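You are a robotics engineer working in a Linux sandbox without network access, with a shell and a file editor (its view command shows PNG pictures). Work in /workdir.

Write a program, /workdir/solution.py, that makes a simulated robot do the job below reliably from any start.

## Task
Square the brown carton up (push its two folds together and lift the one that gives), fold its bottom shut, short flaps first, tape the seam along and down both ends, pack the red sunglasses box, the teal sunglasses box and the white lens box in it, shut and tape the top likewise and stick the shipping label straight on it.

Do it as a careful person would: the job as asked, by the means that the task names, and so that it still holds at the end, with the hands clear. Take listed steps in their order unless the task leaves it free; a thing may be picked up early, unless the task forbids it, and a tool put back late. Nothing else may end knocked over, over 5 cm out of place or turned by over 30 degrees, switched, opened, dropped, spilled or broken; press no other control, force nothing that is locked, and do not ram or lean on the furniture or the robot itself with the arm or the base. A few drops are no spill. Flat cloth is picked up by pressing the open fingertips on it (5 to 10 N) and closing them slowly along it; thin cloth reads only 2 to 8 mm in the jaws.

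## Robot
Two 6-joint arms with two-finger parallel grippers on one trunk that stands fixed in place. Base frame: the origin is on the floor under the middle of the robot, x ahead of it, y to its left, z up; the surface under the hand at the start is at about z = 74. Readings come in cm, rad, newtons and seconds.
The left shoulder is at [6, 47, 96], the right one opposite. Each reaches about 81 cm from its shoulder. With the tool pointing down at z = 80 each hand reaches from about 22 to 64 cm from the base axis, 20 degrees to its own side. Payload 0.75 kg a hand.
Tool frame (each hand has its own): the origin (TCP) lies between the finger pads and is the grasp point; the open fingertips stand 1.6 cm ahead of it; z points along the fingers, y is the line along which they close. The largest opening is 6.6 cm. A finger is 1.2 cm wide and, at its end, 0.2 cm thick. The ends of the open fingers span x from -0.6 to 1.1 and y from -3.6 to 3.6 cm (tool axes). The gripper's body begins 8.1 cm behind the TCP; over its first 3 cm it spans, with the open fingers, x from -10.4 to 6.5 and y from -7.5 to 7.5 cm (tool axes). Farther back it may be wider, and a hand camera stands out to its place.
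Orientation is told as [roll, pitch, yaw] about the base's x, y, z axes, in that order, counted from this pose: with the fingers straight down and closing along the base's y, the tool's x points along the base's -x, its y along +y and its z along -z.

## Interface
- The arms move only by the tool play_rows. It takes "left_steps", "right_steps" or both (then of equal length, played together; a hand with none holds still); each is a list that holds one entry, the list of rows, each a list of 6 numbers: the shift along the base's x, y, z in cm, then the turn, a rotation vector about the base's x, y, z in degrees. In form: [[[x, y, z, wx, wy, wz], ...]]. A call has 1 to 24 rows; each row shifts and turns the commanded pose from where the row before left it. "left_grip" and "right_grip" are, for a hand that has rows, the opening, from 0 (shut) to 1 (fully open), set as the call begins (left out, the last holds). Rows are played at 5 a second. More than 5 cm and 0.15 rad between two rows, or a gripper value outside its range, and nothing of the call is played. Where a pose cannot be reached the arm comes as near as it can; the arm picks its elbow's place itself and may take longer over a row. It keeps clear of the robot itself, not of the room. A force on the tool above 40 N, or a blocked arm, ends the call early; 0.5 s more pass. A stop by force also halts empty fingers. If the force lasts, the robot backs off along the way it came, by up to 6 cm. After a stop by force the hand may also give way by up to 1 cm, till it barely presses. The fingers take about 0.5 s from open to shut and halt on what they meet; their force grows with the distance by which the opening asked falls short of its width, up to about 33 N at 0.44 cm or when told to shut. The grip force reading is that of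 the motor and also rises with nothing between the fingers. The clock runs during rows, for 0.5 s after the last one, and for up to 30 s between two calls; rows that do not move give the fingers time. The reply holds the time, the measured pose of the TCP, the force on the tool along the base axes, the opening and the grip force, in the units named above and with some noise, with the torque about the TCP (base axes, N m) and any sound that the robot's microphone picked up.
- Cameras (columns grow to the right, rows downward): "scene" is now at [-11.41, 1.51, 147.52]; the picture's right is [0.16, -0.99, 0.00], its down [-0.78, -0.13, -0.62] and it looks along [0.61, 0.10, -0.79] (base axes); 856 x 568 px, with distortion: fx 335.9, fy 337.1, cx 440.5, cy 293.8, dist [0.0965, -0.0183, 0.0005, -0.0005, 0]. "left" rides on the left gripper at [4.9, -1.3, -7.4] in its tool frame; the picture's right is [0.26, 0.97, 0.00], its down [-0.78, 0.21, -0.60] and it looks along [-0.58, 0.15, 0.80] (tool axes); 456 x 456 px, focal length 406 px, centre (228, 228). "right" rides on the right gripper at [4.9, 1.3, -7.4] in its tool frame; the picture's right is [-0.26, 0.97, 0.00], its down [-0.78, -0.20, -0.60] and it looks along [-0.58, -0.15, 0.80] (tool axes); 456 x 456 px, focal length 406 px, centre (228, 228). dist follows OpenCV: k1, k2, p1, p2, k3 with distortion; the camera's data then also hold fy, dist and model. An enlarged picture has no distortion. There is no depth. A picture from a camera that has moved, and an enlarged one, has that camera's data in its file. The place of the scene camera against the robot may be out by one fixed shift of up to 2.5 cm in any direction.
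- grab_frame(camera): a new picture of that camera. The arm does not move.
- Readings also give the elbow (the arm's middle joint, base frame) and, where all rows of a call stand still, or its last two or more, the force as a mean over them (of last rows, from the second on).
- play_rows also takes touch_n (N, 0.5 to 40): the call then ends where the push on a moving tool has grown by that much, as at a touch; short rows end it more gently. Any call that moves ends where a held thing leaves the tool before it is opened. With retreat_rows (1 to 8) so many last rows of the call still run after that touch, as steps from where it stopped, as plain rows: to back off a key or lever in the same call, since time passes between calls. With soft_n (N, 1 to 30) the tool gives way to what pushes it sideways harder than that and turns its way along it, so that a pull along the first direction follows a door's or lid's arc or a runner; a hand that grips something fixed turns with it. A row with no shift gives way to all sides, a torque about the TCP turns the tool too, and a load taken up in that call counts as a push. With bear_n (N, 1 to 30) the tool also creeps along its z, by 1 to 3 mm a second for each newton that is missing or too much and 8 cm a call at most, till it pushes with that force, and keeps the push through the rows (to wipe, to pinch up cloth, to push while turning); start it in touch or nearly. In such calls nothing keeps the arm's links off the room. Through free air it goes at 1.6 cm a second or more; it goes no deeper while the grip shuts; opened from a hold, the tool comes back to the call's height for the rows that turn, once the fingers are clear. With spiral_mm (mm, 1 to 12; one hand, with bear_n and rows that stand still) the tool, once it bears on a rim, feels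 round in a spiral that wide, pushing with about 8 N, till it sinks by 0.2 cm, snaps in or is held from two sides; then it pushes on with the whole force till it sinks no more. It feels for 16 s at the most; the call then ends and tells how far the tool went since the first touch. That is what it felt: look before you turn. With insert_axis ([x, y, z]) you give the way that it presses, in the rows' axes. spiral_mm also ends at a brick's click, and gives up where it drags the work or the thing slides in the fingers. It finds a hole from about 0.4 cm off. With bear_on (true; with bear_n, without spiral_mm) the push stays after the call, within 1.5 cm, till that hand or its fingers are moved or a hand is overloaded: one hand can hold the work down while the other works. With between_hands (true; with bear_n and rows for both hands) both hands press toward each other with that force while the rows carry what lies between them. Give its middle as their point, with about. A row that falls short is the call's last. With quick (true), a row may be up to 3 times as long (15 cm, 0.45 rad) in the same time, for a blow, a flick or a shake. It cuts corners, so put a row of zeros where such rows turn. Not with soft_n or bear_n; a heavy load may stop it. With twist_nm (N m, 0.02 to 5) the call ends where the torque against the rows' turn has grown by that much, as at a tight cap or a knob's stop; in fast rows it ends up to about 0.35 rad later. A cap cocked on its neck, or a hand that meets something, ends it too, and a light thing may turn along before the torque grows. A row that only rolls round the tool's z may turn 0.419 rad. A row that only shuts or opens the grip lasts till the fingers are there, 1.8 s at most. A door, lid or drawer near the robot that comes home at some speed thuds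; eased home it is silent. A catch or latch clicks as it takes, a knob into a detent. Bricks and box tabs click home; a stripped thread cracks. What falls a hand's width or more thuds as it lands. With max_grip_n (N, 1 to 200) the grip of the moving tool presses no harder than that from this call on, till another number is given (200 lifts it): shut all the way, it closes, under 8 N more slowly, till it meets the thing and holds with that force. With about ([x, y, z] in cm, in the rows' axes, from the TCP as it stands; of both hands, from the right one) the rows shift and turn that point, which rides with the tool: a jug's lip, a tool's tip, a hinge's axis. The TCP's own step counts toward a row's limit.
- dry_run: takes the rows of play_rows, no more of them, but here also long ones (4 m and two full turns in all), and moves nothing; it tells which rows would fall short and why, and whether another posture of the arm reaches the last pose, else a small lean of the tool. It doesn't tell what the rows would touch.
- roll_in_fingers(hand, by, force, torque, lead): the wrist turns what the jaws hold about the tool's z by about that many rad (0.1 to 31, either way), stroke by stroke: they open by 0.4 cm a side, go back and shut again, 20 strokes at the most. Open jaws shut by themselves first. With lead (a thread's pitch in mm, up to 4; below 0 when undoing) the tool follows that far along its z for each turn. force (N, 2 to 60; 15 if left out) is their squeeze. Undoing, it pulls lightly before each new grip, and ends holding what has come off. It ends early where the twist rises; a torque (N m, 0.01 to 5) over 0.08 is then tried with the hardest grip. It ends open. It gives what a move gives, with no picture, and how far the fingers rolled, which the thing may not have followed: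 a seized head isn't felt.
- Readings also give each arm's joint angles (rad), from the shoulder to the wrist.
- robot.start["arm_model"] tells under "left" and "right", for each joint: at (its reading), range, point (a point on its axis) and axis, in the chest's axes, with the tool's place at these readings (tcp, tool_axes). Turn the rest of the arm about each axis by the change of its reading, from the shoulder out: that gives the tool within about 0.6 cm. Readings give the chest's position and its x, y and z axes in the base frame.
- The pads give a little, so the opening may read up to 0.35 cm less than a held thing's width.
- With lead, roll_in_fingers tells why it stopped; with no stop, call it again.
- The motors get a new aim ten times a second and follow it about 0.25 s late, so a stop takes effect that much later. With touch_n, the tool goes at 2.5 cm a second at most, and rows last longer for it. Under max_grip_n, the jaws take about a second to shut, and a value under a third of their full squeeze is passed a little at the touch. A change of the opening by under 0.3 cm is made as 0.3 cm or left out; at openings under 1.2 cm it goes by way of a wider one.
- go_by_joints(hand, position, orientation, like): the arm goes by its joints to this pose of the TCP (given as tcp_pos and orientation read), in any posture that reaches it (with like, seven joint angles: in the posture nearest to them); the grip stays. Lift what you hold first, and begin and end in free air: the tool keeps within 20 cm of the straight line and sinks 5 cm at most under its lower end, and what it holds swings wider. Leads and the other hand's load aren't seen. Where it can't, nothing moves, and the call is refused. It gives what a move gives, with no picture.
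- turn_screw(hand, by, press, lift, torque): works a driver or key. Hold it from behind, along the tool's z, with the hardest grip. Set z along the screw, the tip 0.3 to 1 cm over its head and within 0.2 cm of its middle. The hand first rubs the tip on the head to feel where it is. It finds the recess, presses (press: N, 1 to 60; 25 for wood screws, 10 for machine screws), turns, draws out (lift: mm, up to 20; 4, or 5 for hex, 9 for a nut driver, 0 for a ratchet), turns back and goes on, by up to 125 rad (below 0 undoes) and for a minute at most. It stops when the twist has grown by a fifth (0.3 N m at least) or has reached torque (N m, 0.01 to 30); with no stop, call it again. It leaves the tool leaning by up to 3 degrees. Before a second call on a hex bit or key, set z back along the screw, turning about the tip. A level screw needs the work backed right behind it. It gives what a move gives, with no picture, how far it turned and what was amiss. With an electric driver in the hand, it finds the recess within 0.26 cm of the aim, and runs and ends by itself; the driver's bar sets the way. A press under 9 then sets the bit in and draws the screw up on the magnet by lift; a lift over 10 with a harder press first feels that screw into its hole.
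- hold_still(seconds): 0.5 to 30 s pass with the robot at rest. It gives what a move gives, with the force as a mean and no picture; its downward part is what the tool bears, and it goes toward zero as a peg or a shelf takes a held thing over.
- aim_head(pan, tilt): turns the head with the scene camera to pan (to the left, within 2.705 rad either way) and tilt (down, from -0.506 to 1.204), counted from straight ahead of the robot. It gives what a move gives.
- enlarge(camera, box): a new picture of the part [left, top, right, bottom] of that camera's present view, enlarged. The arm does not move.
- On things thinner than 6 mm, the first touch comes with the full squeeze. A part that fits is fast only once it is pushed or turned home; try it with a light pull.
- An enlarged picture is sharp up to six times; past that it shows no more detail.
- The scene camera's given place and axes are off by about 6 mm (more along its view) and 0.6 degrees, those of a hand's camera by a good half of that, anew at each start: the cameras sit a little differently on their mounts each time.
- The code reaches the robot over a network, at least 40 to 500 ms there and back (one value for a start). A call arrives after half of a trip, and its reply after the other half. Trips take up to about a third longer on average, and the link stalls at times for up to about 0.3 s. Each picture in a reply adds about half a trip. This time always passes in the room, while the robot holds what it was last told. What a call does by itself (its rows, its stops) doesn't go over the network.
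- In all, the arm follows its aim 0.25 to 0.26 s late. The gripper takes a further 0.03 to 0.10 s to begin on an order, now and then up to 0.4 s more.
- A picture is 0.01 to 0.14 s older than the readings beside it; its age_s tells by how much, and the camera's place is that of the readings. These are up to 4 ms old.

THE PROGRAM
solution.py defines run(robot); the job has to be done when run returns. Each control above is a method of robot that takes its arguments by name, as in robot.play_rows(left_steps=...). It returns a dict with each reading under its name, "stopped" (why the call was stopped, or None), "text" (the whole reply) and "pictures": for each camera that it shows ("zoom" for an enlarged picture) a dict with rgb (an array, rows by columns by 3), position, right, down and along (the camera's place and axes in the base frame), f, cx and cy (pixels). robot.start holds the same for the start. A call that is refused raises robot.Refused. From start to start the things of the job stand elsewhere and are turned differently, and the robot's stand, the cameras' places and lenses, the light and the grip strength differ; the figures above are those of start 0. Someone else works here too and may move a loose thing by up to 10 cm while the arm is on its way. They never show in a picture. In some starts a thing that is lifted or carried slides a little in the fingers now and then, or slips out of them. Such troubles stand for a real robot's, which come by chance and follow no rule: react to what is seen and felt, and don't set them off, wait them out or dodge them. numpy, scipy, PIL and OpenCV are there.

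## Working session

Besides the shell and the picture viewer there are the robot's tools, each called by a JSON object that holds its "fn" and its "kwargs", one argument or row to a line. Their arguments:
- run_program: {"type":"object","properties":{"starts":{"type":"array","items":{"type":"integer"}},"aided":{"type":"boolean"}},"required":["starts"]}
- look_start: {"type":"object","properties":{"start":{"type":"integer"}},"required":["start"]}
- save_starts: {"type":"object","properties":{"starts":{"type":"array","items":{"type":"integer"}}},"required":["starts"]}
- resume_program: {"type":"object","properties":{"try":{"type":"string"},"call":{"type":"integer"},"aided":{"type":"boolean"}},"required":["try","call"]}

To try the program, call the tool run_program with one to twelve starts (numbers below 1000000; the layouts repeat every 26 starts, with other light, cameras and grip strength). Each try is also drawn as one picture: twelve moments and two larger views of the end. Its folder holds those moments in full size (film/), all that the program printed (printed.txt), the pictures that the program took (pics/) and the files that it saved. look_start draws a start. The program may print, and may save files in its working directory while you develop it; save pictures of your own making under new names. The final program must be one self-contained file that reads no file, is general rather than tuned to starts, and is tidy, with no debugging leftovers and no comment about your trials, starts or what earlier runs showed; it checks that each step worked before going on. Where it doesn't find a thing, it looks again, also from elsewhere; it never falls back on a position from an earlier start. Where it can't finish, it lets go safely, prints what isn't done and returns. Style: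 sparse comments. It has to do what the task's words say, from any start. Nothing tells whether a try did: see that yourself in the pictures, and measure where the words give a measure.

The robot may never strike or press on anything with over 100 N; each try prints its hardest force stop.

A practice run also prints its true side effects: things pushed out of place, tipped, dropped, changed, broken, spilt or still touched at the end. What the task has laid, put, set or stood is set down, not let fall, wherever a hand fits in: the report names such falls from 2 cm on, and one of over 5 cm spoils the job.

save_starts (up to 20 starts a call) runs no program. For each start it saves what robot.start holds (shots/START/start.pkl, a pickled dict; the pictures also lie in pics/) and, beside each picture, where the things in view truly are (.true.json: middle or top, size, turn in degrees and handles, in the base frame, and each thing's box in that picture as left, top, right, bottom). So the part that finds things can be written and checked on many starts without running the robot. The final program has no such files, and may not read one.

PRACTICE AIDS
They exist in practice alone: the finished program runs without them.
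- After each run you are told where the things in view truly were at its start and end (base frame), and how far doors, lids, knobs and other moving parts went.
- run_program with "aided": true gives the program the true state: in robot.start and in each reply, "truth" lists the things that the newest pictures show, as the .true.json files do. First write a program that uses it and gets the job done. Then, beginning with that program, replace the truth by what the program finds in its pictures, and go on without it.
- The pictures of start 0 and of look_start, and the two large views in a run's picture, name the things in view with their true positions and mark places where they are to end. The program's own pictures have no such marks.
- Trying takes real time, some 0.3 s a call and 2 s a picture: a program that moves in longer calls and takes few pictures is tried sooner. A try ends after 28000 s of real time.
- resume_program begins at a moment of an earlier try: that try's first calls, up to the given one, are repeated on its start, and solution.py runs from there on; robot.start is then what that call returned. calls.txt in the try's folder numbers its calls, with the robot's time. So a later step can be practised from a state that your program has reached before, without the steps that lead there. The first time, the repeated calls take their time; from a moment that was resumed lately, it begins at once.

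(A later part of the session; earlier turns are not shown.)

```bash
cd /workdir && ls src dev tmp exp && wc -l src/*.py dev/*.py
```

```text
dev:
t1.py
t2.py
truth.py

exp:
cart.py
e1.py
e10.py
e11.py
e12.py
e13.py
e14.py
e15.py
e16.py
e17.py
e18.py
e19.py
e2.py
e20.py
e21.py
e22.py
e23.py
e24.py
e25.py
e26.py
e27.py
e3.py
e4.py
e5.py
e6.py
e7.py
e8.py
e9.py
gunlib.py
stand.py

src:
10_core.py
20_things.py
50_job.py
base.py

tmp:
dev.py
edges.py
fake.py
fr.py
lay.py
m.png
m2.png
mont.py
off1.py
off2.py
p4.py
p5.py
plan1.py
plan2.py
plan3.py
t.py
t1.py
  366 src/10_core.py
   93 src/20_things.py
  329 src/50_job.py
  139 src/base.py
   13 dev/t1.py
   17 dev/t2.py
  152 dev/truth.py
 1109 total
```

```bash
cd /workdir && cat src/10_core.py
```

```text
"""Squares up a carton, shuts and tapes it, packs it and labels it. Lengths are in cm, angles in degrees."""
from itertools import product

import cv2
import numpy as np
from scipy import ndimage
from scipy.optimize import least_squares, minimize
from scipy.spatial.transform import Rotation

TABLE = 74.0
EX, EY, EZ = np.eye(3)
DOWN = np.diag([-1.0, 1.0, -1.0])
SIDES = ("left", "right")
OPEN = 6.6


class Trouble(Exception):
    """A step did not work."""


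# ---------------------------------------------------------------- geometry

def vec(*v):
    return np.array(v, float)


def norm(v):
    return float(np.linalg.norm(v))


def unit(v):
    return np.asarray(v, float) / (norm(v) + 1e-12)


def sin(deg):
    return np.sin(np.radians(deg))


def cos(deg):
    return np.cos(np.radians(deg))


def spin(w):
    return cv2.Rodrigues(np.radians(np.asarray(w, float)))[0]


def turn(axis, deg):
    return spin(unit(axis) * deg)


def rotvec(R):
    return np.degrees(Rotation.from_matrix(R).as_rotvec())


def wrap(a, period=360.0):
    return (a + period / 2) % period - period / 2


def heading(deg):
    return vec(cos(deg), sin(deg), 0)


def azimuth(v):
    return float(np.degrees(np.arctan2(v[1], v[0])))


def level(p, z):
    return vec(p[0], p[1], z)


def tool(z, y):
    """Tool axes with the fingers along z, closing as nearly as possible along y."""
    z = unit(z)
    y = unit(y - z * np.dot(y, z))
    return np.column_stack([np.cross(y, z), y, z])


def leaning(yaw, lean, roll=0.0):
    """Fingers down, leaning toward the heading yaw; without roll the hand camera is below."""
    return turn(EZ, yaw) @ turn(EY, -lean) @ DOWN @ turn(EZ, roll)


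def tip(p, R):
    """The pose that puts the fingertips at p."""
    return p - 1.6 * R[:, 2], R


def shifted(pose, d):
    return pose[0] + d, pose[1]


def backed(pose, d):
    return shifted(pose, -d * pose[1][:, 2])


def between(path, cm=3.0, deg=6.0):
    yield path[0]
    for (p, R), (q, S) in zip(path, path[1:]):
        w = rotvec(S @ R.T)
        n = int(max(norm(q - p) / cm, norm(w) / deg)) + 1
        for t in np.arange(1, n + 1) / n:
            yield p + t * (q - p), spin(t * w) @ R


# ---------------------------------------------------------------- the arms

SHOULDER = {"left": vec(6, 47, 96), "right": vec(6, -47, 96)}
UPPER, FORE, HAND, CRANK = 30.594, 30.0, 20.0, 11.31
LIMITS = np.array([[-175, 175], [-104, 70], [16, 178], [-175, 175], [-105, 126], [-175, 175]], float)
FLANGE = np.array([[0, 0, -1.0], [0, 1, 0], [1, 0, 0]])


def elbow(side, q):
    return SHOULDER[side] + UPPER * (heading(q[0]) * sin(q[1] + CRANK) + EZ * cos(q[1] + CRANK))


def forearm(q):
    return turn(EZ, q[0]) @ turn(EY, q[1] + q[2] - 90)


def reached(side, q):
    F = forearm(q)
    R = F @ turn(EX, q[3]) @ turn(EY, q[4]) @ turn(EX, q[5]) @ FLANGE.T
    return elbow(side, q) + FORE * F[:, 0] + HAND * R[:, 2], R


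def postures(side, p, R):
    """The two elbow-up sets of joint angles of a pose, and the reach that is left."""
    w = p - HAND * R[:, 2] - SHOULDER[side]
    d = norm(w)
    bend = np.degrees(np.arccos(np.clip((d * d - UPPER ** 2 - FORE ** 2) / (2 * UPPER * FORE), -1, 1)))
    upper = np.degrees(np.arctan2(np.hypot(w[0], w[1]), w[2]) - np.arctan2(FORE * sin(bend), UPPER + FORE * cos(bend)))
    arm = [azimuth(w), upper - CRANK, bend + CRANK]
    M = forearm(arm).T @ R @ FLANGE
    a, b, c = np.degrees([np.arctan2(M[1, 0], -M[2, 0]), np.arccos(np.clip(M[0, 0], -1, 1)), np.arctan2(M[0, 1], M[0, 2])])
    return [vec(*arm, a, b, c), vec(*arm, wrap(a + 180), -b, wrap(c + 180))], UPPER + FORE - d


def margin(side, path, q):
    """The least room that the joints keep along a path begun in the posture q, and the last posture."""
    least = 90.0
    for p, R in between(path):
        both, spare = postures(side, p, R)
        both = [q + wrap(c - q) for c in both]
        step = [np.abs(c - q)[3:].sum() for c in both]
        q = both[int(np.argmin(step))]
        least = min(least, (q - LIMITS[:, 0]).min(), (LIMITS[:, 1] - q).min(), 10 * (spare - 0.4), 110 - min(step))
    return least, q


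def roomiest(side, path):
    """The most room that a path can be followed with, and the posture to begin it in."""
    return max(((margin(side, path, q)[0], q) for q in postures(side, *path[0])[0]), key=lambda m: m[0])


def arm_balls(side, p, R, gap=0.0):
    """Hand and forearm as balls (x, y, z, radius), without the last two centimetres of the fingers."""
    hand = [(-0.1 * d, k * (gap / 2 + 0.8 * r), 1.6 - d, r) for k in (-1, 1) for d, r in ((3.2, 0.9), (5.3, 1.4), (7.6, 1.8))]
    hand += [(x, y, -9.8, 1.8) for x in (-0.7, 0.7) for y in (-5.7, -2.9, 0, 2.9, 5.7)]
    hand += [(x, y, -10.2, 2.0) for x in (-8.4, -5.4) for y in (-0.6, 0.6)]
    hand += [(4.9, -1.3 if side == "left" else 1.3, -8.0, 1.7), (0, 0, -13.5, 3.4), (0, 0, -17, 3.4), (0, 0, -20.5, 3.6)]
    balls = np.array(hand)
    balls[:, :3] = p + balls[:, :3] @ R.T
    fore = np.linspace(p - HAND * R[:, 2], elbow(side, postures(side, p, R)[0][0]), 6)[1:]
    return np.vstack([balls, np.c_[fore, np.full(5, 3.4)]])


def block(centre, axes, size):
    return np.asarray(centre, float), np.asarray(axes, float), np.asarray(size, float) / 2


STAND = [block((-13, 0, 41.7), np.eye(3), (60, 200, 83.4))] + [block(p - 6 * EZ, np.eye(3), (13, 13, 16)) for p in SHOULDER.values()]


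def distance(points, box):
    centre, axes, half = box
    d = np.abs((points - centre) @ axes) - half
    return np.linalg.norm(np.maximum(d, 0), axis=-1) + np.minimum(d.max(-1), 0)


def clearance(balls, blocks, other=None):
    least = (balls[:, 2] - balls[:, 3]).min() - TABLE + 0.8
    for box in blocks:
        least = min(least, (distance(balls[:, :3], box) - balls[:, 3]).min())
    if other is not None:
        apart = np.linalg.norm(balls[:, None, :3] - other[:, :3], axis=2) - balls[:, None, 3] - other[:, 3]
        least = min(least, apart.min() - 2.0)
    return least


def merit(side, path, blocks, gap=0.0, others=None, floor=-9.0):
    """How well a path suits an arm, up to 2: the lesser of its clearance and a tenth of its joints' room."""
    least = min(2.0, *(postures(side, p, R)[1] - 0.4 for p, R in path))
    for i, (p, R) in enumerate(path):
        if least < floor:
            return least
        other = None if others is None else others[min(i, len(others) - 1)]
        least = min(least, clearance(arm_balls(side, p, R, gap), blocks, other))
    return least if least < floor else min(least, roomiest(side, path)[0] / 10)


def choose(side, options, blocks, gap=0.0, others=None):
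    """Of the options (cost, path, anything), the one whose merit exceeds its cost most; its merit comes first."""
    best, score = None, -np.inf
    for option in sorted(options, key=lambda o: o[0]):
        if 2.0 - option[0] <= score:
            break
        m = merit(side, option[1], blocks, gap, others, score + option[0])
        if m - option[0] > score:
            best, score = (m, *option[1:]), m - option[0]
    return best


class Rig:
    """Moves the arms and keeps track of the poses that they were told to take."""

    def __init__(self, robot):
        self.robot, self.state = robot, robot.start
        self.aim, self.lost = {s: self.pose(s) for s in SIDES}, set()

    def pose(self, side):
        R = Rotation.from_euler("xyz", self.state[side + "_orientation"]).as_matrix() @ DOWN
        return vec(*self.state[side + "_tcp_pos"]), R

    def tip(self, side):
        p, R = self.pose(side)
        return p + 1.6 * R[:, 2]

    def force(self, side):
        return vec(*self.state[side + "_wrist_force"])

    def gap(self, side):
        return self.state[side + "_finger_gap"]

    def joints(self, side):
        q = np.degrees(np.delete(self.state[side + "_joint angles"], 2))
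        return q * [-1, 1, 1, -1, 1, -1] if side == "left" else q

    def balls(self, side):
        return arm_balls(side, *self.pose(side), self.gap(side))

    def move(self, paths, speed=12.0, turning=35.0, gaps=None, **options):
        """Follows a pose or a list of poses with each hand named. With touch_n it tells whether it was stopped."""
        paths = {s: p if isinstance(p, list) else [p] for s, p in paths.items()}
        rows, at = {s: [] for s in paths}, dict(self.aim)
        for k in range(max(map(len, paths.values()))):
            legs = {}
            for s, path in paths.items():
                p, R = path[min(k, len(path) - 1)]
                legs[s], at[s] = np.r_[p - at[s][0], rotvec(R @ at[s][1].T)], (p, R)
            seconds = max(max(norm(d[:3]) / speed, norm(d[3:]) / turning) for d in legs.values())
            n = max(1, int(np.ceil(5 * seconds - 1e-6)))
            for s, d in legs.items():
                rows[s] += [(d / n).tolist()] * n
        for i in range(0, max(map(len, rows.values())), 24):
            call = {s + "_steps": [r[i:i + 24]] for s, r in rows.items()}
            call.update({s + "_grip": float(np.clip(g / OPEN, 0, 1)) for s, g in (gaps or {}).items()})
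            self.state = self.robot.play_rows(**call, **options)
            short = "out of reach" in self.state["text"]
            if self.state["stopped"] and "touch_n" in options and not short:
                for s in paths:
                    (p, R), (q, S) = self.aim[s], at[s]
                    t = (self.pose(s)[0] - p) @ (q - p) / (norm(q - p) ** 2 + 1e-9)
                    self.aim[s] = p + t * (q - p), spin(t * rotvec(S @ R.T)) @ R
                return True
            if self.state["stopped"] or short:
                self.aim.update({s: self.pose(s) for s in paths})
                self.lost.update(paths)
                raise Trouble(self.state["stopped"] or "a pose is out of reach")
        self.aim = at
        if "bear_n" in options:
            self.aim.update({s: self.pose(s) for s in paths})
            self.lost.update(paths)
        return False

    def nudge(self, side, d, **options):
        return self.move({side: shifted(self.aim[side], d)}, **options)

    def grip(self, side, gap, **options):
        self.move({side: self.aim[side]}, gaps={side: gap}, **options)

    def wait(self, seconds):
        self.state = self.robot.hold_still(seconds=seconds)

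    def settle(self, side, p):
        """Takes up the lag that the joints' friction leaves."""
        lag = p - self.pose(side)[0]
        if norm(lag) > 0.15:
            self.nudge(side, lag * min(1.0, 1.5 / norm(lag)), speed=4)

    def touch(self, side, d, newtons=7):
        """Feels along d; friction can pass for a touch, so it takes two stops at one place. Gives the fingertips' place."""
        end, way, last = self.tip(side) + d, unit(d), None
        for _ in range(12):
            left = (end - self.tip(side)) @ way
            if left < 0.1:
                return None
            if self.nudge(side, (left + 0.6) * way, speed=2, touch_n=newtons):
                if last is not None and (self.tip(side) - last) @ way < 0.2:
                    break
                last = self.tip(side)
        return self.tip(side)

    def hop(self, side, q, halvings=3):
        p, R = reached(side, q)
        like = np.radians(np.insert(q * [-1, 1, 1, -1, 1, -1] if side == "left" else q, 2, 0))
        try:
            self.state = self.robot.go_by_joints(hand=side, position=p.tolist(), like=like.tolist(),
                                                 orientation=Rotation.from_matrix(R @ DOWN).as_euler("xyz").tolist())
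        except self.robot.Refused as refusal:
            if not halvings:
                raise Trouble(str(refusal))
            self.hop(side, (self.joints(side) + q) / 2, halvings - 1)
            return self.hop(side, q, halvings - 1)
        if self.state["stopped"]:
            self.aim[side] = self.pose(side)
            raise Trouble(self.state["stopped"])
        self.aim[side] = p, R
        self.lost.discard(side)

    def travel(self, side, path, blocks, gap=None):
        """Goes through free air to the first pose of a path, in a posture that can follow the whole of it."""
        other = self.balls(SIDES[side == "left"])
        now = self.joints(side)
        room, goal = roomiest(side, path)
        for q in postures(side, *path[0])[0]:
            if q[4] * now[4] > 0 and margin(side, path, q)[0] >= min(room, 20):
                goal = q
        if gap is not None and gap < self.gap(side) - 0.3:
            self.grip(side, gap)

        def free(q):
            return clearance(arm_balls(side, *reached(side, q), self.gap(side)), blocks, other)

        def steps(a, b):
            return np.linspace(a, b, int(np.abs((b - a) * [1.6, 1.6, 1.4, 1, 1, 0.8]).max() / 7) + 2)[1:]

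        def raised(q, yaw, reach):
            return np.r_[yaw, postures(side, SHOULDER[side] + vec(reach, 0, 12), DOWN)[0][0][1:3], q[3:]]

        routes = [[goal]] if goal[4] * now[4] > 0 else []
        for reach in (42, 34, 26):
            up, down = raised(now, now[0], reach), raised(goal, goal[0], reach)
            if goal[4] * now[4] > 0:
                routes += [[down, goal], [up, goal], [up, down, goal]]
            routes += [[up, raised(now, now[0] / 3, reach), raised(goal, now[0] / 3, reach), down, goal]]
        needed = min(3.0, free(now) - 0.3, free(goal) - 0.3)
        scores = []
        for route in routes:
            scores.append(min(free(q) for a, b in zip([now] + route, route) for q in steps(a, b)))
            if scores[-1] >= needed:
                break
        if max(scores) < min(needed, 0):
            raise Trouble("no free way for the %s arm" % side)
        route, poses = routes[int(np.argmax(scores))], []
        for a, b in zip([now] + route, route):
            if a[4] * b[4] > 0 and min(abs(a[4]), abs(b[4])) > 12:
                poses += [reached(side, q) for q in steps(a, b)]
                continue
            if poses:
                self.move({side: poses}, speed=24, turning=42)
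            poses = []
            self.hop(side, b)
        self.move({side: poses + [path[0]]}, speed=24, turning=42, gaps=None if gap is None else {side: gap})
        if side in self.lost and free(goal) > 1.5:
            self.hop(side, goal)
```

```bash
cd /workdir && cat src/20_things.py src/50_job.py
```

```text
# ---------------------------------------------------------------- the things

BOXES = {"red": (16, 5.4, 4.2), "teal": (16, 5.4, 4.2), "white": (7, 5, 4)}
FLAPS = [("short", -1), ("short", 1), ("long", -1), ("long", 1)]
FLAT = (41.4, 27.2, 1.3)
ON_FLAPS, ON_BOTTOM = TABLE + 13.6, TABLE + 5.46


class Item:
    """A thing that lies on the table."""

    def __init__(self, p, yaw, size):
        self.centre, self.yaw, self.size = level(p, TABLE + size[2] / 2), yaw, vec(*size)
        self.axes = turn(EZ, yaw)

    def at(self, *local):
        return self.centre + self.axes @ local

    def block(self, room=0.0):
        return block(self.centre, self.axes, self.size + vec(2 * room, 2 * room, 0))

    def outline(self, room=0.0):
        x, y = self.size[:2] / 2 + room
        edge = [(t * x, k * y, 0) for t in np.linspace(-1, 1, 9) for k in (-1, 0, 1)]
        return self.centre + np.array(edge) @ self.axes.T


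class Carton:
    """The tube of four walls: a runs along the long ones, b along the short ones and up to the flaps in work."""
    LONG, WIDE, WALL, FLAP, BOARD = 12.0, 8.5, 5.1, 8.5, 0.36

    def __init__(self, middle, a, up=EZ, corner=90.0, flaps=None):
        self.middle, self.a, self.up, self.corner = middle, a, up, corner
        self.b, self.yaw = turn(up, corner) @ a, azimuth(a)
        self.flaps = flaps or dict.fromkeys(FLAPS, 0.0)

    @classmethod
    def lying(cls, foot, yaw, corner):
        """On a long wall, whose middle is at foot, with the bottom flaps toward the robot."""
        a = heading(yaw)
        return cls(level(foot, TABLE + cls.BOARD) + cls.WIDE * (cos(corner) * a + sin(corner) * EZ), a, heading(yaw - 90), corner)

    @property
    def foot(self):
        return level(self.middle - self.WIDE * self.b, TABLE)

    @property
    def axes(self):
        return np.column_stack([self.a, np.cross(self.up, self.a), self.up])

    @property
    def top(self):
        return self.middle + (self.WALL + self.BOARD) * self.up

    def hinge(self, kind, k):
        """The middle of a flap's crease, the way into the carton from there and half the crease."""
        if kind == "short":
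            centre = self.middle + k * self.LONG * self.a + (self.WALL - self.BOARD) * self.up
            return centre, k * np.cross(self.up, self.b), self.WIDE * self.b
        return self.middle + k * self.WIDE * self.b + self.WALL * self.up, -k * np.cross(self.up, self.a), self.LONG * self.a

    def on_flap(self, kind, k, angle, out, along=0.0):
        """A point on the outer face of a flap that is folded in by this angle."""
        H, u, half = self.hinge(kind, k)
        s, c = sin(angle), cos(angle)
        return H + along * unit(half) + out * (s * u + c * self.up) + self.BOARD * (s * self.up - c * u)

    def flap(self, kind, k, angle):
        H, u, half = self.hinge(kind, k)
        d = sin(angle) * u + cos(angle) * self.up
        axes = np.column_stack([unit(half), d, np.cross(unit(half), d)])
        return block(H + d * self.FLAP / 2, axes, (2 * norm(half), self.FLAP, 0.7))

    def walls(self):
        found = []
        for flap in FLAPS:
            H, u, half = self.hinge(*flap)
            height = 2 * self.WALL + self.FLAP
            found.append(block(H - self.up * height / 2, np.column_stack([unit(half), self.up, u]), (2 * norm(half), height, 0.7)))
        return found

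    def blocks(self, *without):
        return self.walls() + [self.flap(*flap, angle) for flap, angle in self.flaps.items() if flap not in without]


GUN = (30.7, 12.5, 5.8)
GUN_PARTS = [((-9.2, -1.7, 0), (12.4, 2.4, 3.4)), ((3.8, 1.0, 0), (10.6, 10.6, 5.8)), ((10, -3.6, 0), (10.8, 5.4, 5.8))]


def gun_blocks(centre, axes):
    return [block(centre + axes @ at, axes, size) for at, size in GUN_PARTS]


# ---------------------------------------------------------------- the job

SEAM = 140.0


def slope(R, way):
    """How far the shut fingers' face toward way overhangs (above 0) or slopes back, for each cm of height."""
    edges = np.array([(x, y, -1) for x in (0.16, -0.4) for y in (-0.45, 0.45)]) @ R.T
    return (edges @ way / np.maximum(edges[:, 2], 0.05)).max()


def arc(pose_at, start, end, step=12.0):
    return [pose_at(t) for t in np.linspace(start, end, int(abs(end - start) / step) + 2)[1:]]


class Job:
    def __init__(self, robot):
        self.rig = Rig(robot)
        self.eye = Eye(self.rig)
        self.items, self.carton = {}, None

    # ------------------------------------------------------------ moving about

    def around(self, *without):
        """All that the arms have to keep clear of."""
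        found = [*STAND, block((self.near + 58, 0, TABLE), np.eye(3), (20, 200, 56))]
        for name, item in self.items.items():
            if name not in without:
                found += gun_blocks(item.centre, item.axes) if name == "gun" else [item.block()]
        return found + ([] if "carton" in without or self.carton is None else self.carton.blocks())

    def plan(self, side, options, blocks, gap=0.0, others=None):
        best = choose(side, options, blocks, gap, others)
        if best is None or best[0] < 0:
            raise Trouble("the %s arm finds no way to work there" % side)
        note("plan", side, round(best[0], 2), best[-1] if isinstance(best[-1], tuple) else "")
        return best[1] if len(best) == 2 else best[1:]

    @property
    def place(self):
        return vec(np.clip(self.near + 17, 41, 46), -12, 0)

    def enter(self, side, path, gap=None):
        self.rig.travel(side, path, self.around(), gap)

    def rest(self, *sides):
        for side in sides or SIDES:
            k = 1 if side == "left" else -1
            self.enter(side, [(vec(27, 52 * k, 108), DOWN)])

    # ------------------------------------------------------------ the boxes

    def grasps(self, item, height=2.6):
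        """Ways to take a box by its long sides: (cost, pose in the box's own axes)."""
        return [(abs(lean) / 50, (vec(0, 0, height - item.size[2] / 2), leaning(flip, lean)))
                for flip in (0, 180) for lean in range(-50, 51, 10)]

    def take(self, name, side, grasp, then):
        """Takes a box and tells where its middle and axes are in the hand."""
        rig = self.rig

        def at(item, lift=0.0):
            return item.at(*grasp[0]) + lift * EZ, item.axes @ grasp[1]

        self.enter(side, [at(self.items[name], 7), at(self.items[name])] + then, OPEN)
        for _ in range(4):
            item = self.items[name] = self.eye.box(name, self.items[name], side)
            rig.move({side: at(item, 4)}, speed=6)
            rig.settle(side, at(item, 4)[0])
            lag = rig.aim[side][0] - at(item, 4)[0]
            rig.move({side: shifted(at(item), lag)}, speed=3)
            off = rig.pose(side)[0] - at(item)[0]
            note("take", name, item.axes.T @ off, rig.force(side))
            if off[2] < 1.1:
                rig.grip(side, 0, max_grip_n=10)
                rig.grip(side, 0)
                note("gap", rig.gap(side))
                if abs(rig.gap(side) - item.size[1]) < 0.6:
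                    return
                rig.grip(side, OPEN)
            rig.move({side: at(item, 7)}, speed=6)
        raise Trouble("the %s box can't be taken" % name)

    def park(self, name, zones):
        """Moves a box out of the zones."""
        item, blocks, rig = self.items[name], self.around(name), self.rig
        others = [b for n, i in self.items.items() if n != name for b in (gun_blocks(i.centre, i.axes) if n == "gun" else [i.block()])]
        spots = []
        for x, y, yaw in product(np.arange(self.near + 3, 60, 1.5), np.arange(-2, self.edge - 2, 1.5), range(0, 180, 15)):
            spot = Item((x, y), item.yaw + wrap(yaw - item.yaw, 180), item.size)
            rim = spot.outline()
            room = min(rim[:, 0].min() - max(self.near, 21.5) + 1, self.edge - rim[:, 1].max() + 1, *(distance(rim, b).min() for b in others))
            if room > 1.6 and min(distance(rim, b).min() for b in zones) > 0:
                spots.append((norm(spot.centre - item.centre) / 30 + abs(spot.yaw - item.yaw) / 150 - min(room, 4) / 2, spot))
        best = None
        for _, spot in sorted(spots, key=lambda s: s[0])[:120:3]:
            options = [(cost, [(i.at(*g[0]) + lift * EZ, i.axes @ g[1]) for i, lift in ((item, 7), (item, 0), (item, 8), (spot, 8), (spot, 0))], g, spot)
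                       for cost, g in self.grasps(item)]
            found = choose("left", options, blocks, OPEN)
            best = found if best is None or found[0] > best[0] else best
            if best[0] > 0.7:
                break
        if best is None or best[0] < -0.2:
            raise Trouble("no room for the %s box" % name)
        _, path, grasp, spot = best
        note("park", name, round(best[0], 2), spot.centre, spot.yaw)
        self.take(name, "left", grasp, path[2:])
        rig.move({"left": [shifted(rig.aim["left"], 6 * EZ), shifted(path[3], -2 * EZ), shifted(path[4], 1.2 * EZ)]}, speed=14)
        rig.touch("left", -2.2 * EZ)
        rig.grip("left", OPEN)
        rig.nudge("left", 7 * EZ)
        self.items[name] = spot

    # ------------------------------------------------------------ the flat carton

    def flat_spot(self):
        """The nearest place for the flat carton from which it can be opened and taken up."""
        K = self.carton
        fixed = [b for b in self.around("carton", *BOXES)]
        spots = []
        for dx, dy, twist in product(range(0, 17, 2), range(0, 15, 2), range(-10, 31, 5)):
            goal = Item(K.middle + (dx, dy, 0), K.yaw + twist, FLAT)
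            rims = [Item(K.middle + t * vec(dx, dy, 0), K.yaw + t * twist, FLAT).outline() for t in (0.5, 1)]
            room = min(distance(np.vstack(rims), b).min() for b in fixed)
            fold, flap = goal.at(-20.5, -2.5, 0), goal.at(4, -11.4, 0)
            cost = max(0, 37 - flap[0]) + max(0, norm(level(fold - SHOULDER["left"], 0)) - 68) + max(0, abs(goal.yaw + 82) - 14) / 4
            moved = np.hypot(dx, dy) + abs(twist) / 2
            if abs(twist) <= 2.5 * np.hypot(dx, dy):
                spots.append((cost + (moved / 8 + 1.5 + 3 * max(0, 2 - room) if moved else 0), goal))
        return min(spots, key=lambda s: s[0])[1]

    def make_room(self, goal):
        K = self.carton
        zones = [goal.block(2), block(goal.at(-27, -2.5, 0), goal.axes, (14, 15, 20)),
                 block(level(self.place, TABLE), turn(EZ, SEAM), (31, 27, 20))]
        if norm(level(goal.centre - K.middle, 0)) > 1:
            zones.append(Item((K.middle + goal.centre) / 2, (K.yaw + goal.yaw) / 2, FLAT).block(2))
        for name in sorted(BOXES, key=lambda n: -self.items[n].centre[1]):
            if min(distance(self.items[name].outline(), b).min() for b in zones) < -0.5:
                self.park(name, zones)

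    def shift_flat(self, goal):
        """Drags the flat carton along the table under the open fingertips."""
        K, rig = self.carton, self.rig
        p, way, Q = level(K.middle, TABLE + 1.2), level(goal.centre - K.middle, 0), turn(EZ, goal.yaw - K.yaw)
        options = []
        for roll, lean in product(range(0, 360, 30), (0, 15, 30, -15, -30)):
            R = leaning(K.yaw + roll, lean)
            options.append((abs(lean) / 30, [tip(p + 7 * EZ, R), tip(p, R), tip(p + way, Q @ R), tip(p + way + 7 * EZ, Q @ R)]))
        path = self.plan("right", options, self.around("carton"), 6.0)
        self.enter("right", path, 6.0)
        rig.move({"right": shifted(path[1], 1.5 * EZ)}, speed=8)
        rig.touch("right", -4 * EZ)
        rig.move({"right": shifted(path[2], rig.aim["right"][0] - path[1][0])}, speed=5, bear_n=6)
        rig.nudge("right", 7 * EZ)

    def open_up(self, height):
        """Pushes the folds together and lifts the right one. The height of that push has to be right within millimetres."""
        K, rig = self.carton, self.rig
        a, foot = K.a, K.foot + 2.5 * K.up
        stop, start, crease = foot - 13.2 * a, foot + 30.6 * a, foot + 12 * a + 0.4 * EZ
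        upright = Carton.lying(K.foot - a, K.yaw, 84).blocks()
        options = []
        for yaw, lean, roll in product(range(-60, 61, 20), (18, 25, 32, 39, 46), range(0, 360, 45)):
            R = leaning(K.yaw + yaw, lean, roll)
            cost = 6 * max(0, -0.12 - slope(R, a)) + abs(yaw) / 200
            for more in (0, 10, 20):
                late = tip(stop, turn(K.up, -more) @ R)
                if cost < 2 and clearance(arm_balls("left", *late), upright) > -0.3:
                    options.append((cost + more / 60, [tip(stop + 8 * EZ, R), tip(stop, R), late]))
                    break
        left = self.plan("left", options, self.around("carton"))

        def lifting(t):
            R = leaning(K.yaw + 180, np.interp(t, [15, 50, 80], [23, 45, 52]))
            return tip(crease + np.interp(t, [10, 45], [14.3, 15.3]) * (cos(t) * a + sin(t) * EZ), R)

        R = lifting(0)[1]
        self.enter("right", [tip(start + 9 * EZ, R), tip(start, R), lifting(50), lifting(85)], 0)
        self.enter("left", left, 0)
        rig.move({"left": shifted(left[1], 2 * EZ), "right": tip(start + 2.5 * EZ, R)}, speed=8)
        ground = [rig.touch(side, -5 * EZ) for side in SIDES]
        if any(p is None for p in ground):
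            raise Trouble("no table beside the carton")
        floor, lift = ground[1][2], height + 0.45

        def lag():
            return (rig.pose("right")[0] - rig.aim["right"][0]) @ a

        for _ in range(6):
            ready = tip(level(start, floor + lift), R)
            rig.move({"right": [tip(level(start, floor - 0.8), R), ready]}, speed=2)
            rig.nudge("right", -5.5 * a, speed=3)
            pushed, above = rig.aim["right"], rig.tip("right")[2] - floor
            note("push", round(above, 2), round(lag(), 2))
            if abs(above - height) < 0.2 and lag() > 1.0:
                rig.move({"right": [shifted(pushed, 4 * EZ), lifting(25), lifting(35)]}, speed=3)
                note("lift", round(lag(), 2), self.eye.angles())
                if lag() < 2.2:
                    break
                rig.move({"right": [lifting(25), shifted(pushed, 4 * EZ), pushed]}, speed=3)
                height += 0.12
            lift += np.clip(height - above, -0.6, 0.6)
            rig.move({"right": ready}, speed=3)
        else:
            rig.move({side: shifted(rig.aim[side], 8 * EZ) for side in SIDES})
            return
        late = shifted(left[2], rig.aim["left"][0] - left[1][0])
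        rig.move({"right": lifting(48)}, speed=5)
        rig.move({"right": lifting(60), "left": late}, speed=5)
        rig.move({"right": arc(lifting, 60, 84)}, speed=5)
        rig.wait(3)
        note("open", self.eye.angles())
        rig.move({"right": arc(lifting, 84, 24)}, speed=8)
        rig.move({"right": [shifted(lifting(14), 5 * a + EZ), shifted(lifting(14), 6 * a + 10 * EZ)]}, speed=8)

    def stand_up(self):
        """Takes the lying tube by its upper bottom flap, bends its corners past square and stands it on end."""
        K, rig = self.carton, self.rig
        a, n, along, out = K.a, K.up, -1.5, 5.6
        foot = K.foot + min(0.0, (rig.tip("left") - K.foot) @ a + 12.5) * a
        grip = K.on_flap("long", 1, 0, out, along) - 0.2 * EZ

        def held(t, dip, flat):
            crease = Carton.lying(foot, K.yaw, t).on_flap("long", 1, 0, 0, along) - 0.2 * EZ
            return crease + out * (cos(dip) * n + sin(dip) * EZ), turn(a, -dip) @ flat

        options = []
        fixed = self.around("carton")
        goals = [Carton(vec(x, y, ON_FLAPS), heading(yaw)) for x in (max(38, self.near + 12), 42) for y in (-13, -17, -21) for yaw in (-80, -95)]
        goals = [g for g in goals if min(distance(Item(g.middle, g.yaw, (27, 18, 4)).outline(), b).min() for b in fixed) > 1.5]
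        for goal, dip, aside, k, low in product(goals, range(20, 70, 8), range(0, 46, 15), (1, -1), (8, 20)):
            flat = tool(turn(EZ, aside) @ -n, k * EZ)
            R, stood = turn(a, -dip) @ flat, (goal.on_flap("long", 1, 0, out, along), goal.axes @ K.axes.T @ flat)
            path = [(grip + 5 * n + 7 * EZ, R), (grip + 5 * n + 0.5 * EZ, R), (grip, R), held(50, low + 8, flat), held(88, low, flat),
                    held(131, low, flat), shifted(held(100, low, flat), 6 * EZ), shifted(stood, 9 * EZ - 4 * goal.b), stood]
            options.append((dip / 50 + low / 40 + abs(aside) / 120 - goal.middle[1] / 40, path, goal, flat, (dip, low, aside, k, goal.middle, goal.yaw)))
        path, goal, flat, (dip, low, *_) = self.plan("right", options, self.around(), 7.5)
        self.enter("right", path, 5.5)
        rig.move({"right": path[1:3]}, speed=7)
        self.eye.show("before pinch")
        rig.move({"right": held(K.corner, dip, flat)}, speed=4, gaps={"right": 0}, max_grip_n=200)
        note("pinch", rig.gap("right"), self.eye.angles())
        rig.move({"right": [held(36, (dip + low + 8) / 2, flat), path[3]] + [shifted(held(t, low, flat), h * EZ) for t, h in ((65, 0.5), (78, 1), (86, 1.5))]}, speed=6)
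        self.eye.show("raised")
        rig.touch("right", -3.5 * EZ, 5)
        sink = rig.aim["right"][0] - held(86, low, flat)[0] - 0.3 * EZ
        self.eye.show("pressed")
        rig.move({"left": [shifted(rig.aim["left"], 1.5 * EZ - a), shifted(rig.aim["left"], 10 * EZ - 8 * a)]})
        self.rest("left")
        rig.move({"right": [shifted(held(t, low, flat), sink) for t in (95, 105, 115)] + [held(t, low, flat) for t in (123, 130)]}, speed=5)
        rig.wait(10)
        self.eye.show("sheared")
        rig.move({"right": [held(115, low, flat), path[6], path[7]]}, speed=10, turning=25)
        self.eye.show("hanging")
        rig.move({"right": shifted(path[8], 2.5 * EZ)}, speed=6)
        rig.touch("right", -4 * EZ)
        self.eye.show("standing")
        rig.grip("right", 3.0)
        rig.nudge("right", 7 * EZ)
        self.carton = goal

    # ------------------------------------------------------------ the flaps

    def shift(self, goal):
        """Carries the open carton to its place by a long flap."""
        K, rig = self.carton, self.rig
        goal = Carton(level(goal.middle, K.middle[2]), heading(K.yaw + wrap(goal.yaw - K.yaw, 180)), EZ, K.corner, K.flaps)
        Q, options = turn(EZ, goal.yaw - K.yaw), []
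        for k, aside, q in product((-1, 1), range(-40, 41, 10), (1, -1)):
            angle = K.flaps["long", k]
            H, u, half = K.hinge("long", k)
            p = K.on_flap("long", k, angle, 6.0, -k * 8.5 * cos(K.corner))
            R = tool(-sin(angle) * u - cos(angle) * EZ + np.tan(np.radians(aside)) * unit(half), q * u)
            there = goal.middle + Q @ (p - K.middle), Q @ R
            path = [(p + 7 * EZ, R), (p, R), (p + 5 * EZ, R), shifted(there, 5 * EZ), there, shifted(there, 7 * EZ)]
            options.append((abs(aside) / 60, path))
        path = self.plan("right", options, self.around("carton"), 4.0)
        self.enter("right", path, 5.5)
        rig.move({"right": path[1]}, speed=7)
        rig.grip("right", 0, max_grip_n=200)
        rig.move({"right": path[2:4] + [shifted(path[4], 2.5 * EZ)]}, speed=8, turning=25)
        self.eye.show("carried")
        rig.touch("right", -3.5 * EZ)
        rig.grip("right", 4.0)
        rig.move({"right": path[5]})
        self.carton = goal

    def pads(self, side, flap, along, end, blocks, others=None, out=5.3, gap=4.0):
        """A way to fold a flap with the pad of the outer finger: the pose for an angle and an opening."""
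        K = self.carton
        _, u, half = K.hinge(*flap)
        start, options = K.flaps[flap], []
        for lean, aside, q in product((10, 20, 30), range(-50, 51, 10), (1, -1)):
            R = tool(-EZ + np.tan(np.radians(lean)) * u + np.tan(np.radians(aside)) * unit(half), q * u)

            def pose(t, gap=gap, back=0.0, R=R, q=q):
                return tip(K.on_flap(*flap, t, out, along) - back * u + gap / 2 * q * R[:, 1], R)

            path = [shifted(pose(start, 6, 2.2), 6 * EZ), pose(start, 6, 2.2), pose(45), pose(end)]
            options.append((abs(aside) / 100 + abs(lean - 20) / 30, path, pose, (lean, aside, q)))
        return choose(side, options, blocks, gap, others)

    def fold(self, kind, end, offsets):
        """Folds two opposite flaps against each other, so that the carton stays where it is."""
        K, rig = self.carton, self.rig
        k = max((-1, 1), key=lambda k: K.hinge(kind, k)[0][1] - 0.3 * K.hinge(kind, k)[0][0])
        blocks = self.around("carton") + [K.flap(*f, t if kind == "short" else 90) for f, t in K.flaps.items() if f[0] != kind]
        plans = []
        for cost, left, right in offsets:
            left = self.pads("left", (kind, k), left, end, blocks)
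            right = self.pads("right", (kind, -k), right, end, blocks, [arm_balls("left", *p, 4.0) for p in left[1]])
            plans.append((min(left[0], right[0]) - cost, {"left": left, "right": right}))
        plan = max(plans, key=lambda p: p[0])[1]
        note("fold", [(round(p[0], 2), p[-1]) for p in plan.values()])
        start = {"left": K.flaps[kind, k], "right": K.flaps[kind, -k]}
        pose = {s: plan[s][2] for s in SIDES}
        for s in SIDES:
            self.enter(s, plan[s][1], 6.0)
        rig.move({s: plan[s][1][1] for s in SIDES}, speed=8)
        rig.move({s: pose[s](start[s], back=0.3) for s in SIDES}, speed=3, gaps=dict.fromkeys(SIDES, 4.0))
        last = 0
        for part in (0.3, 0.6, 0.8, 1):
            rig.move({s: [pose[s](start[s] + (end - start[s]) * t) for t in np.linspace(last, part, 4)[1:]] for s in SIDES}, speed=3.5)
            self.eye.show("fold %.1f" % part)
            last = part
        return pose
```

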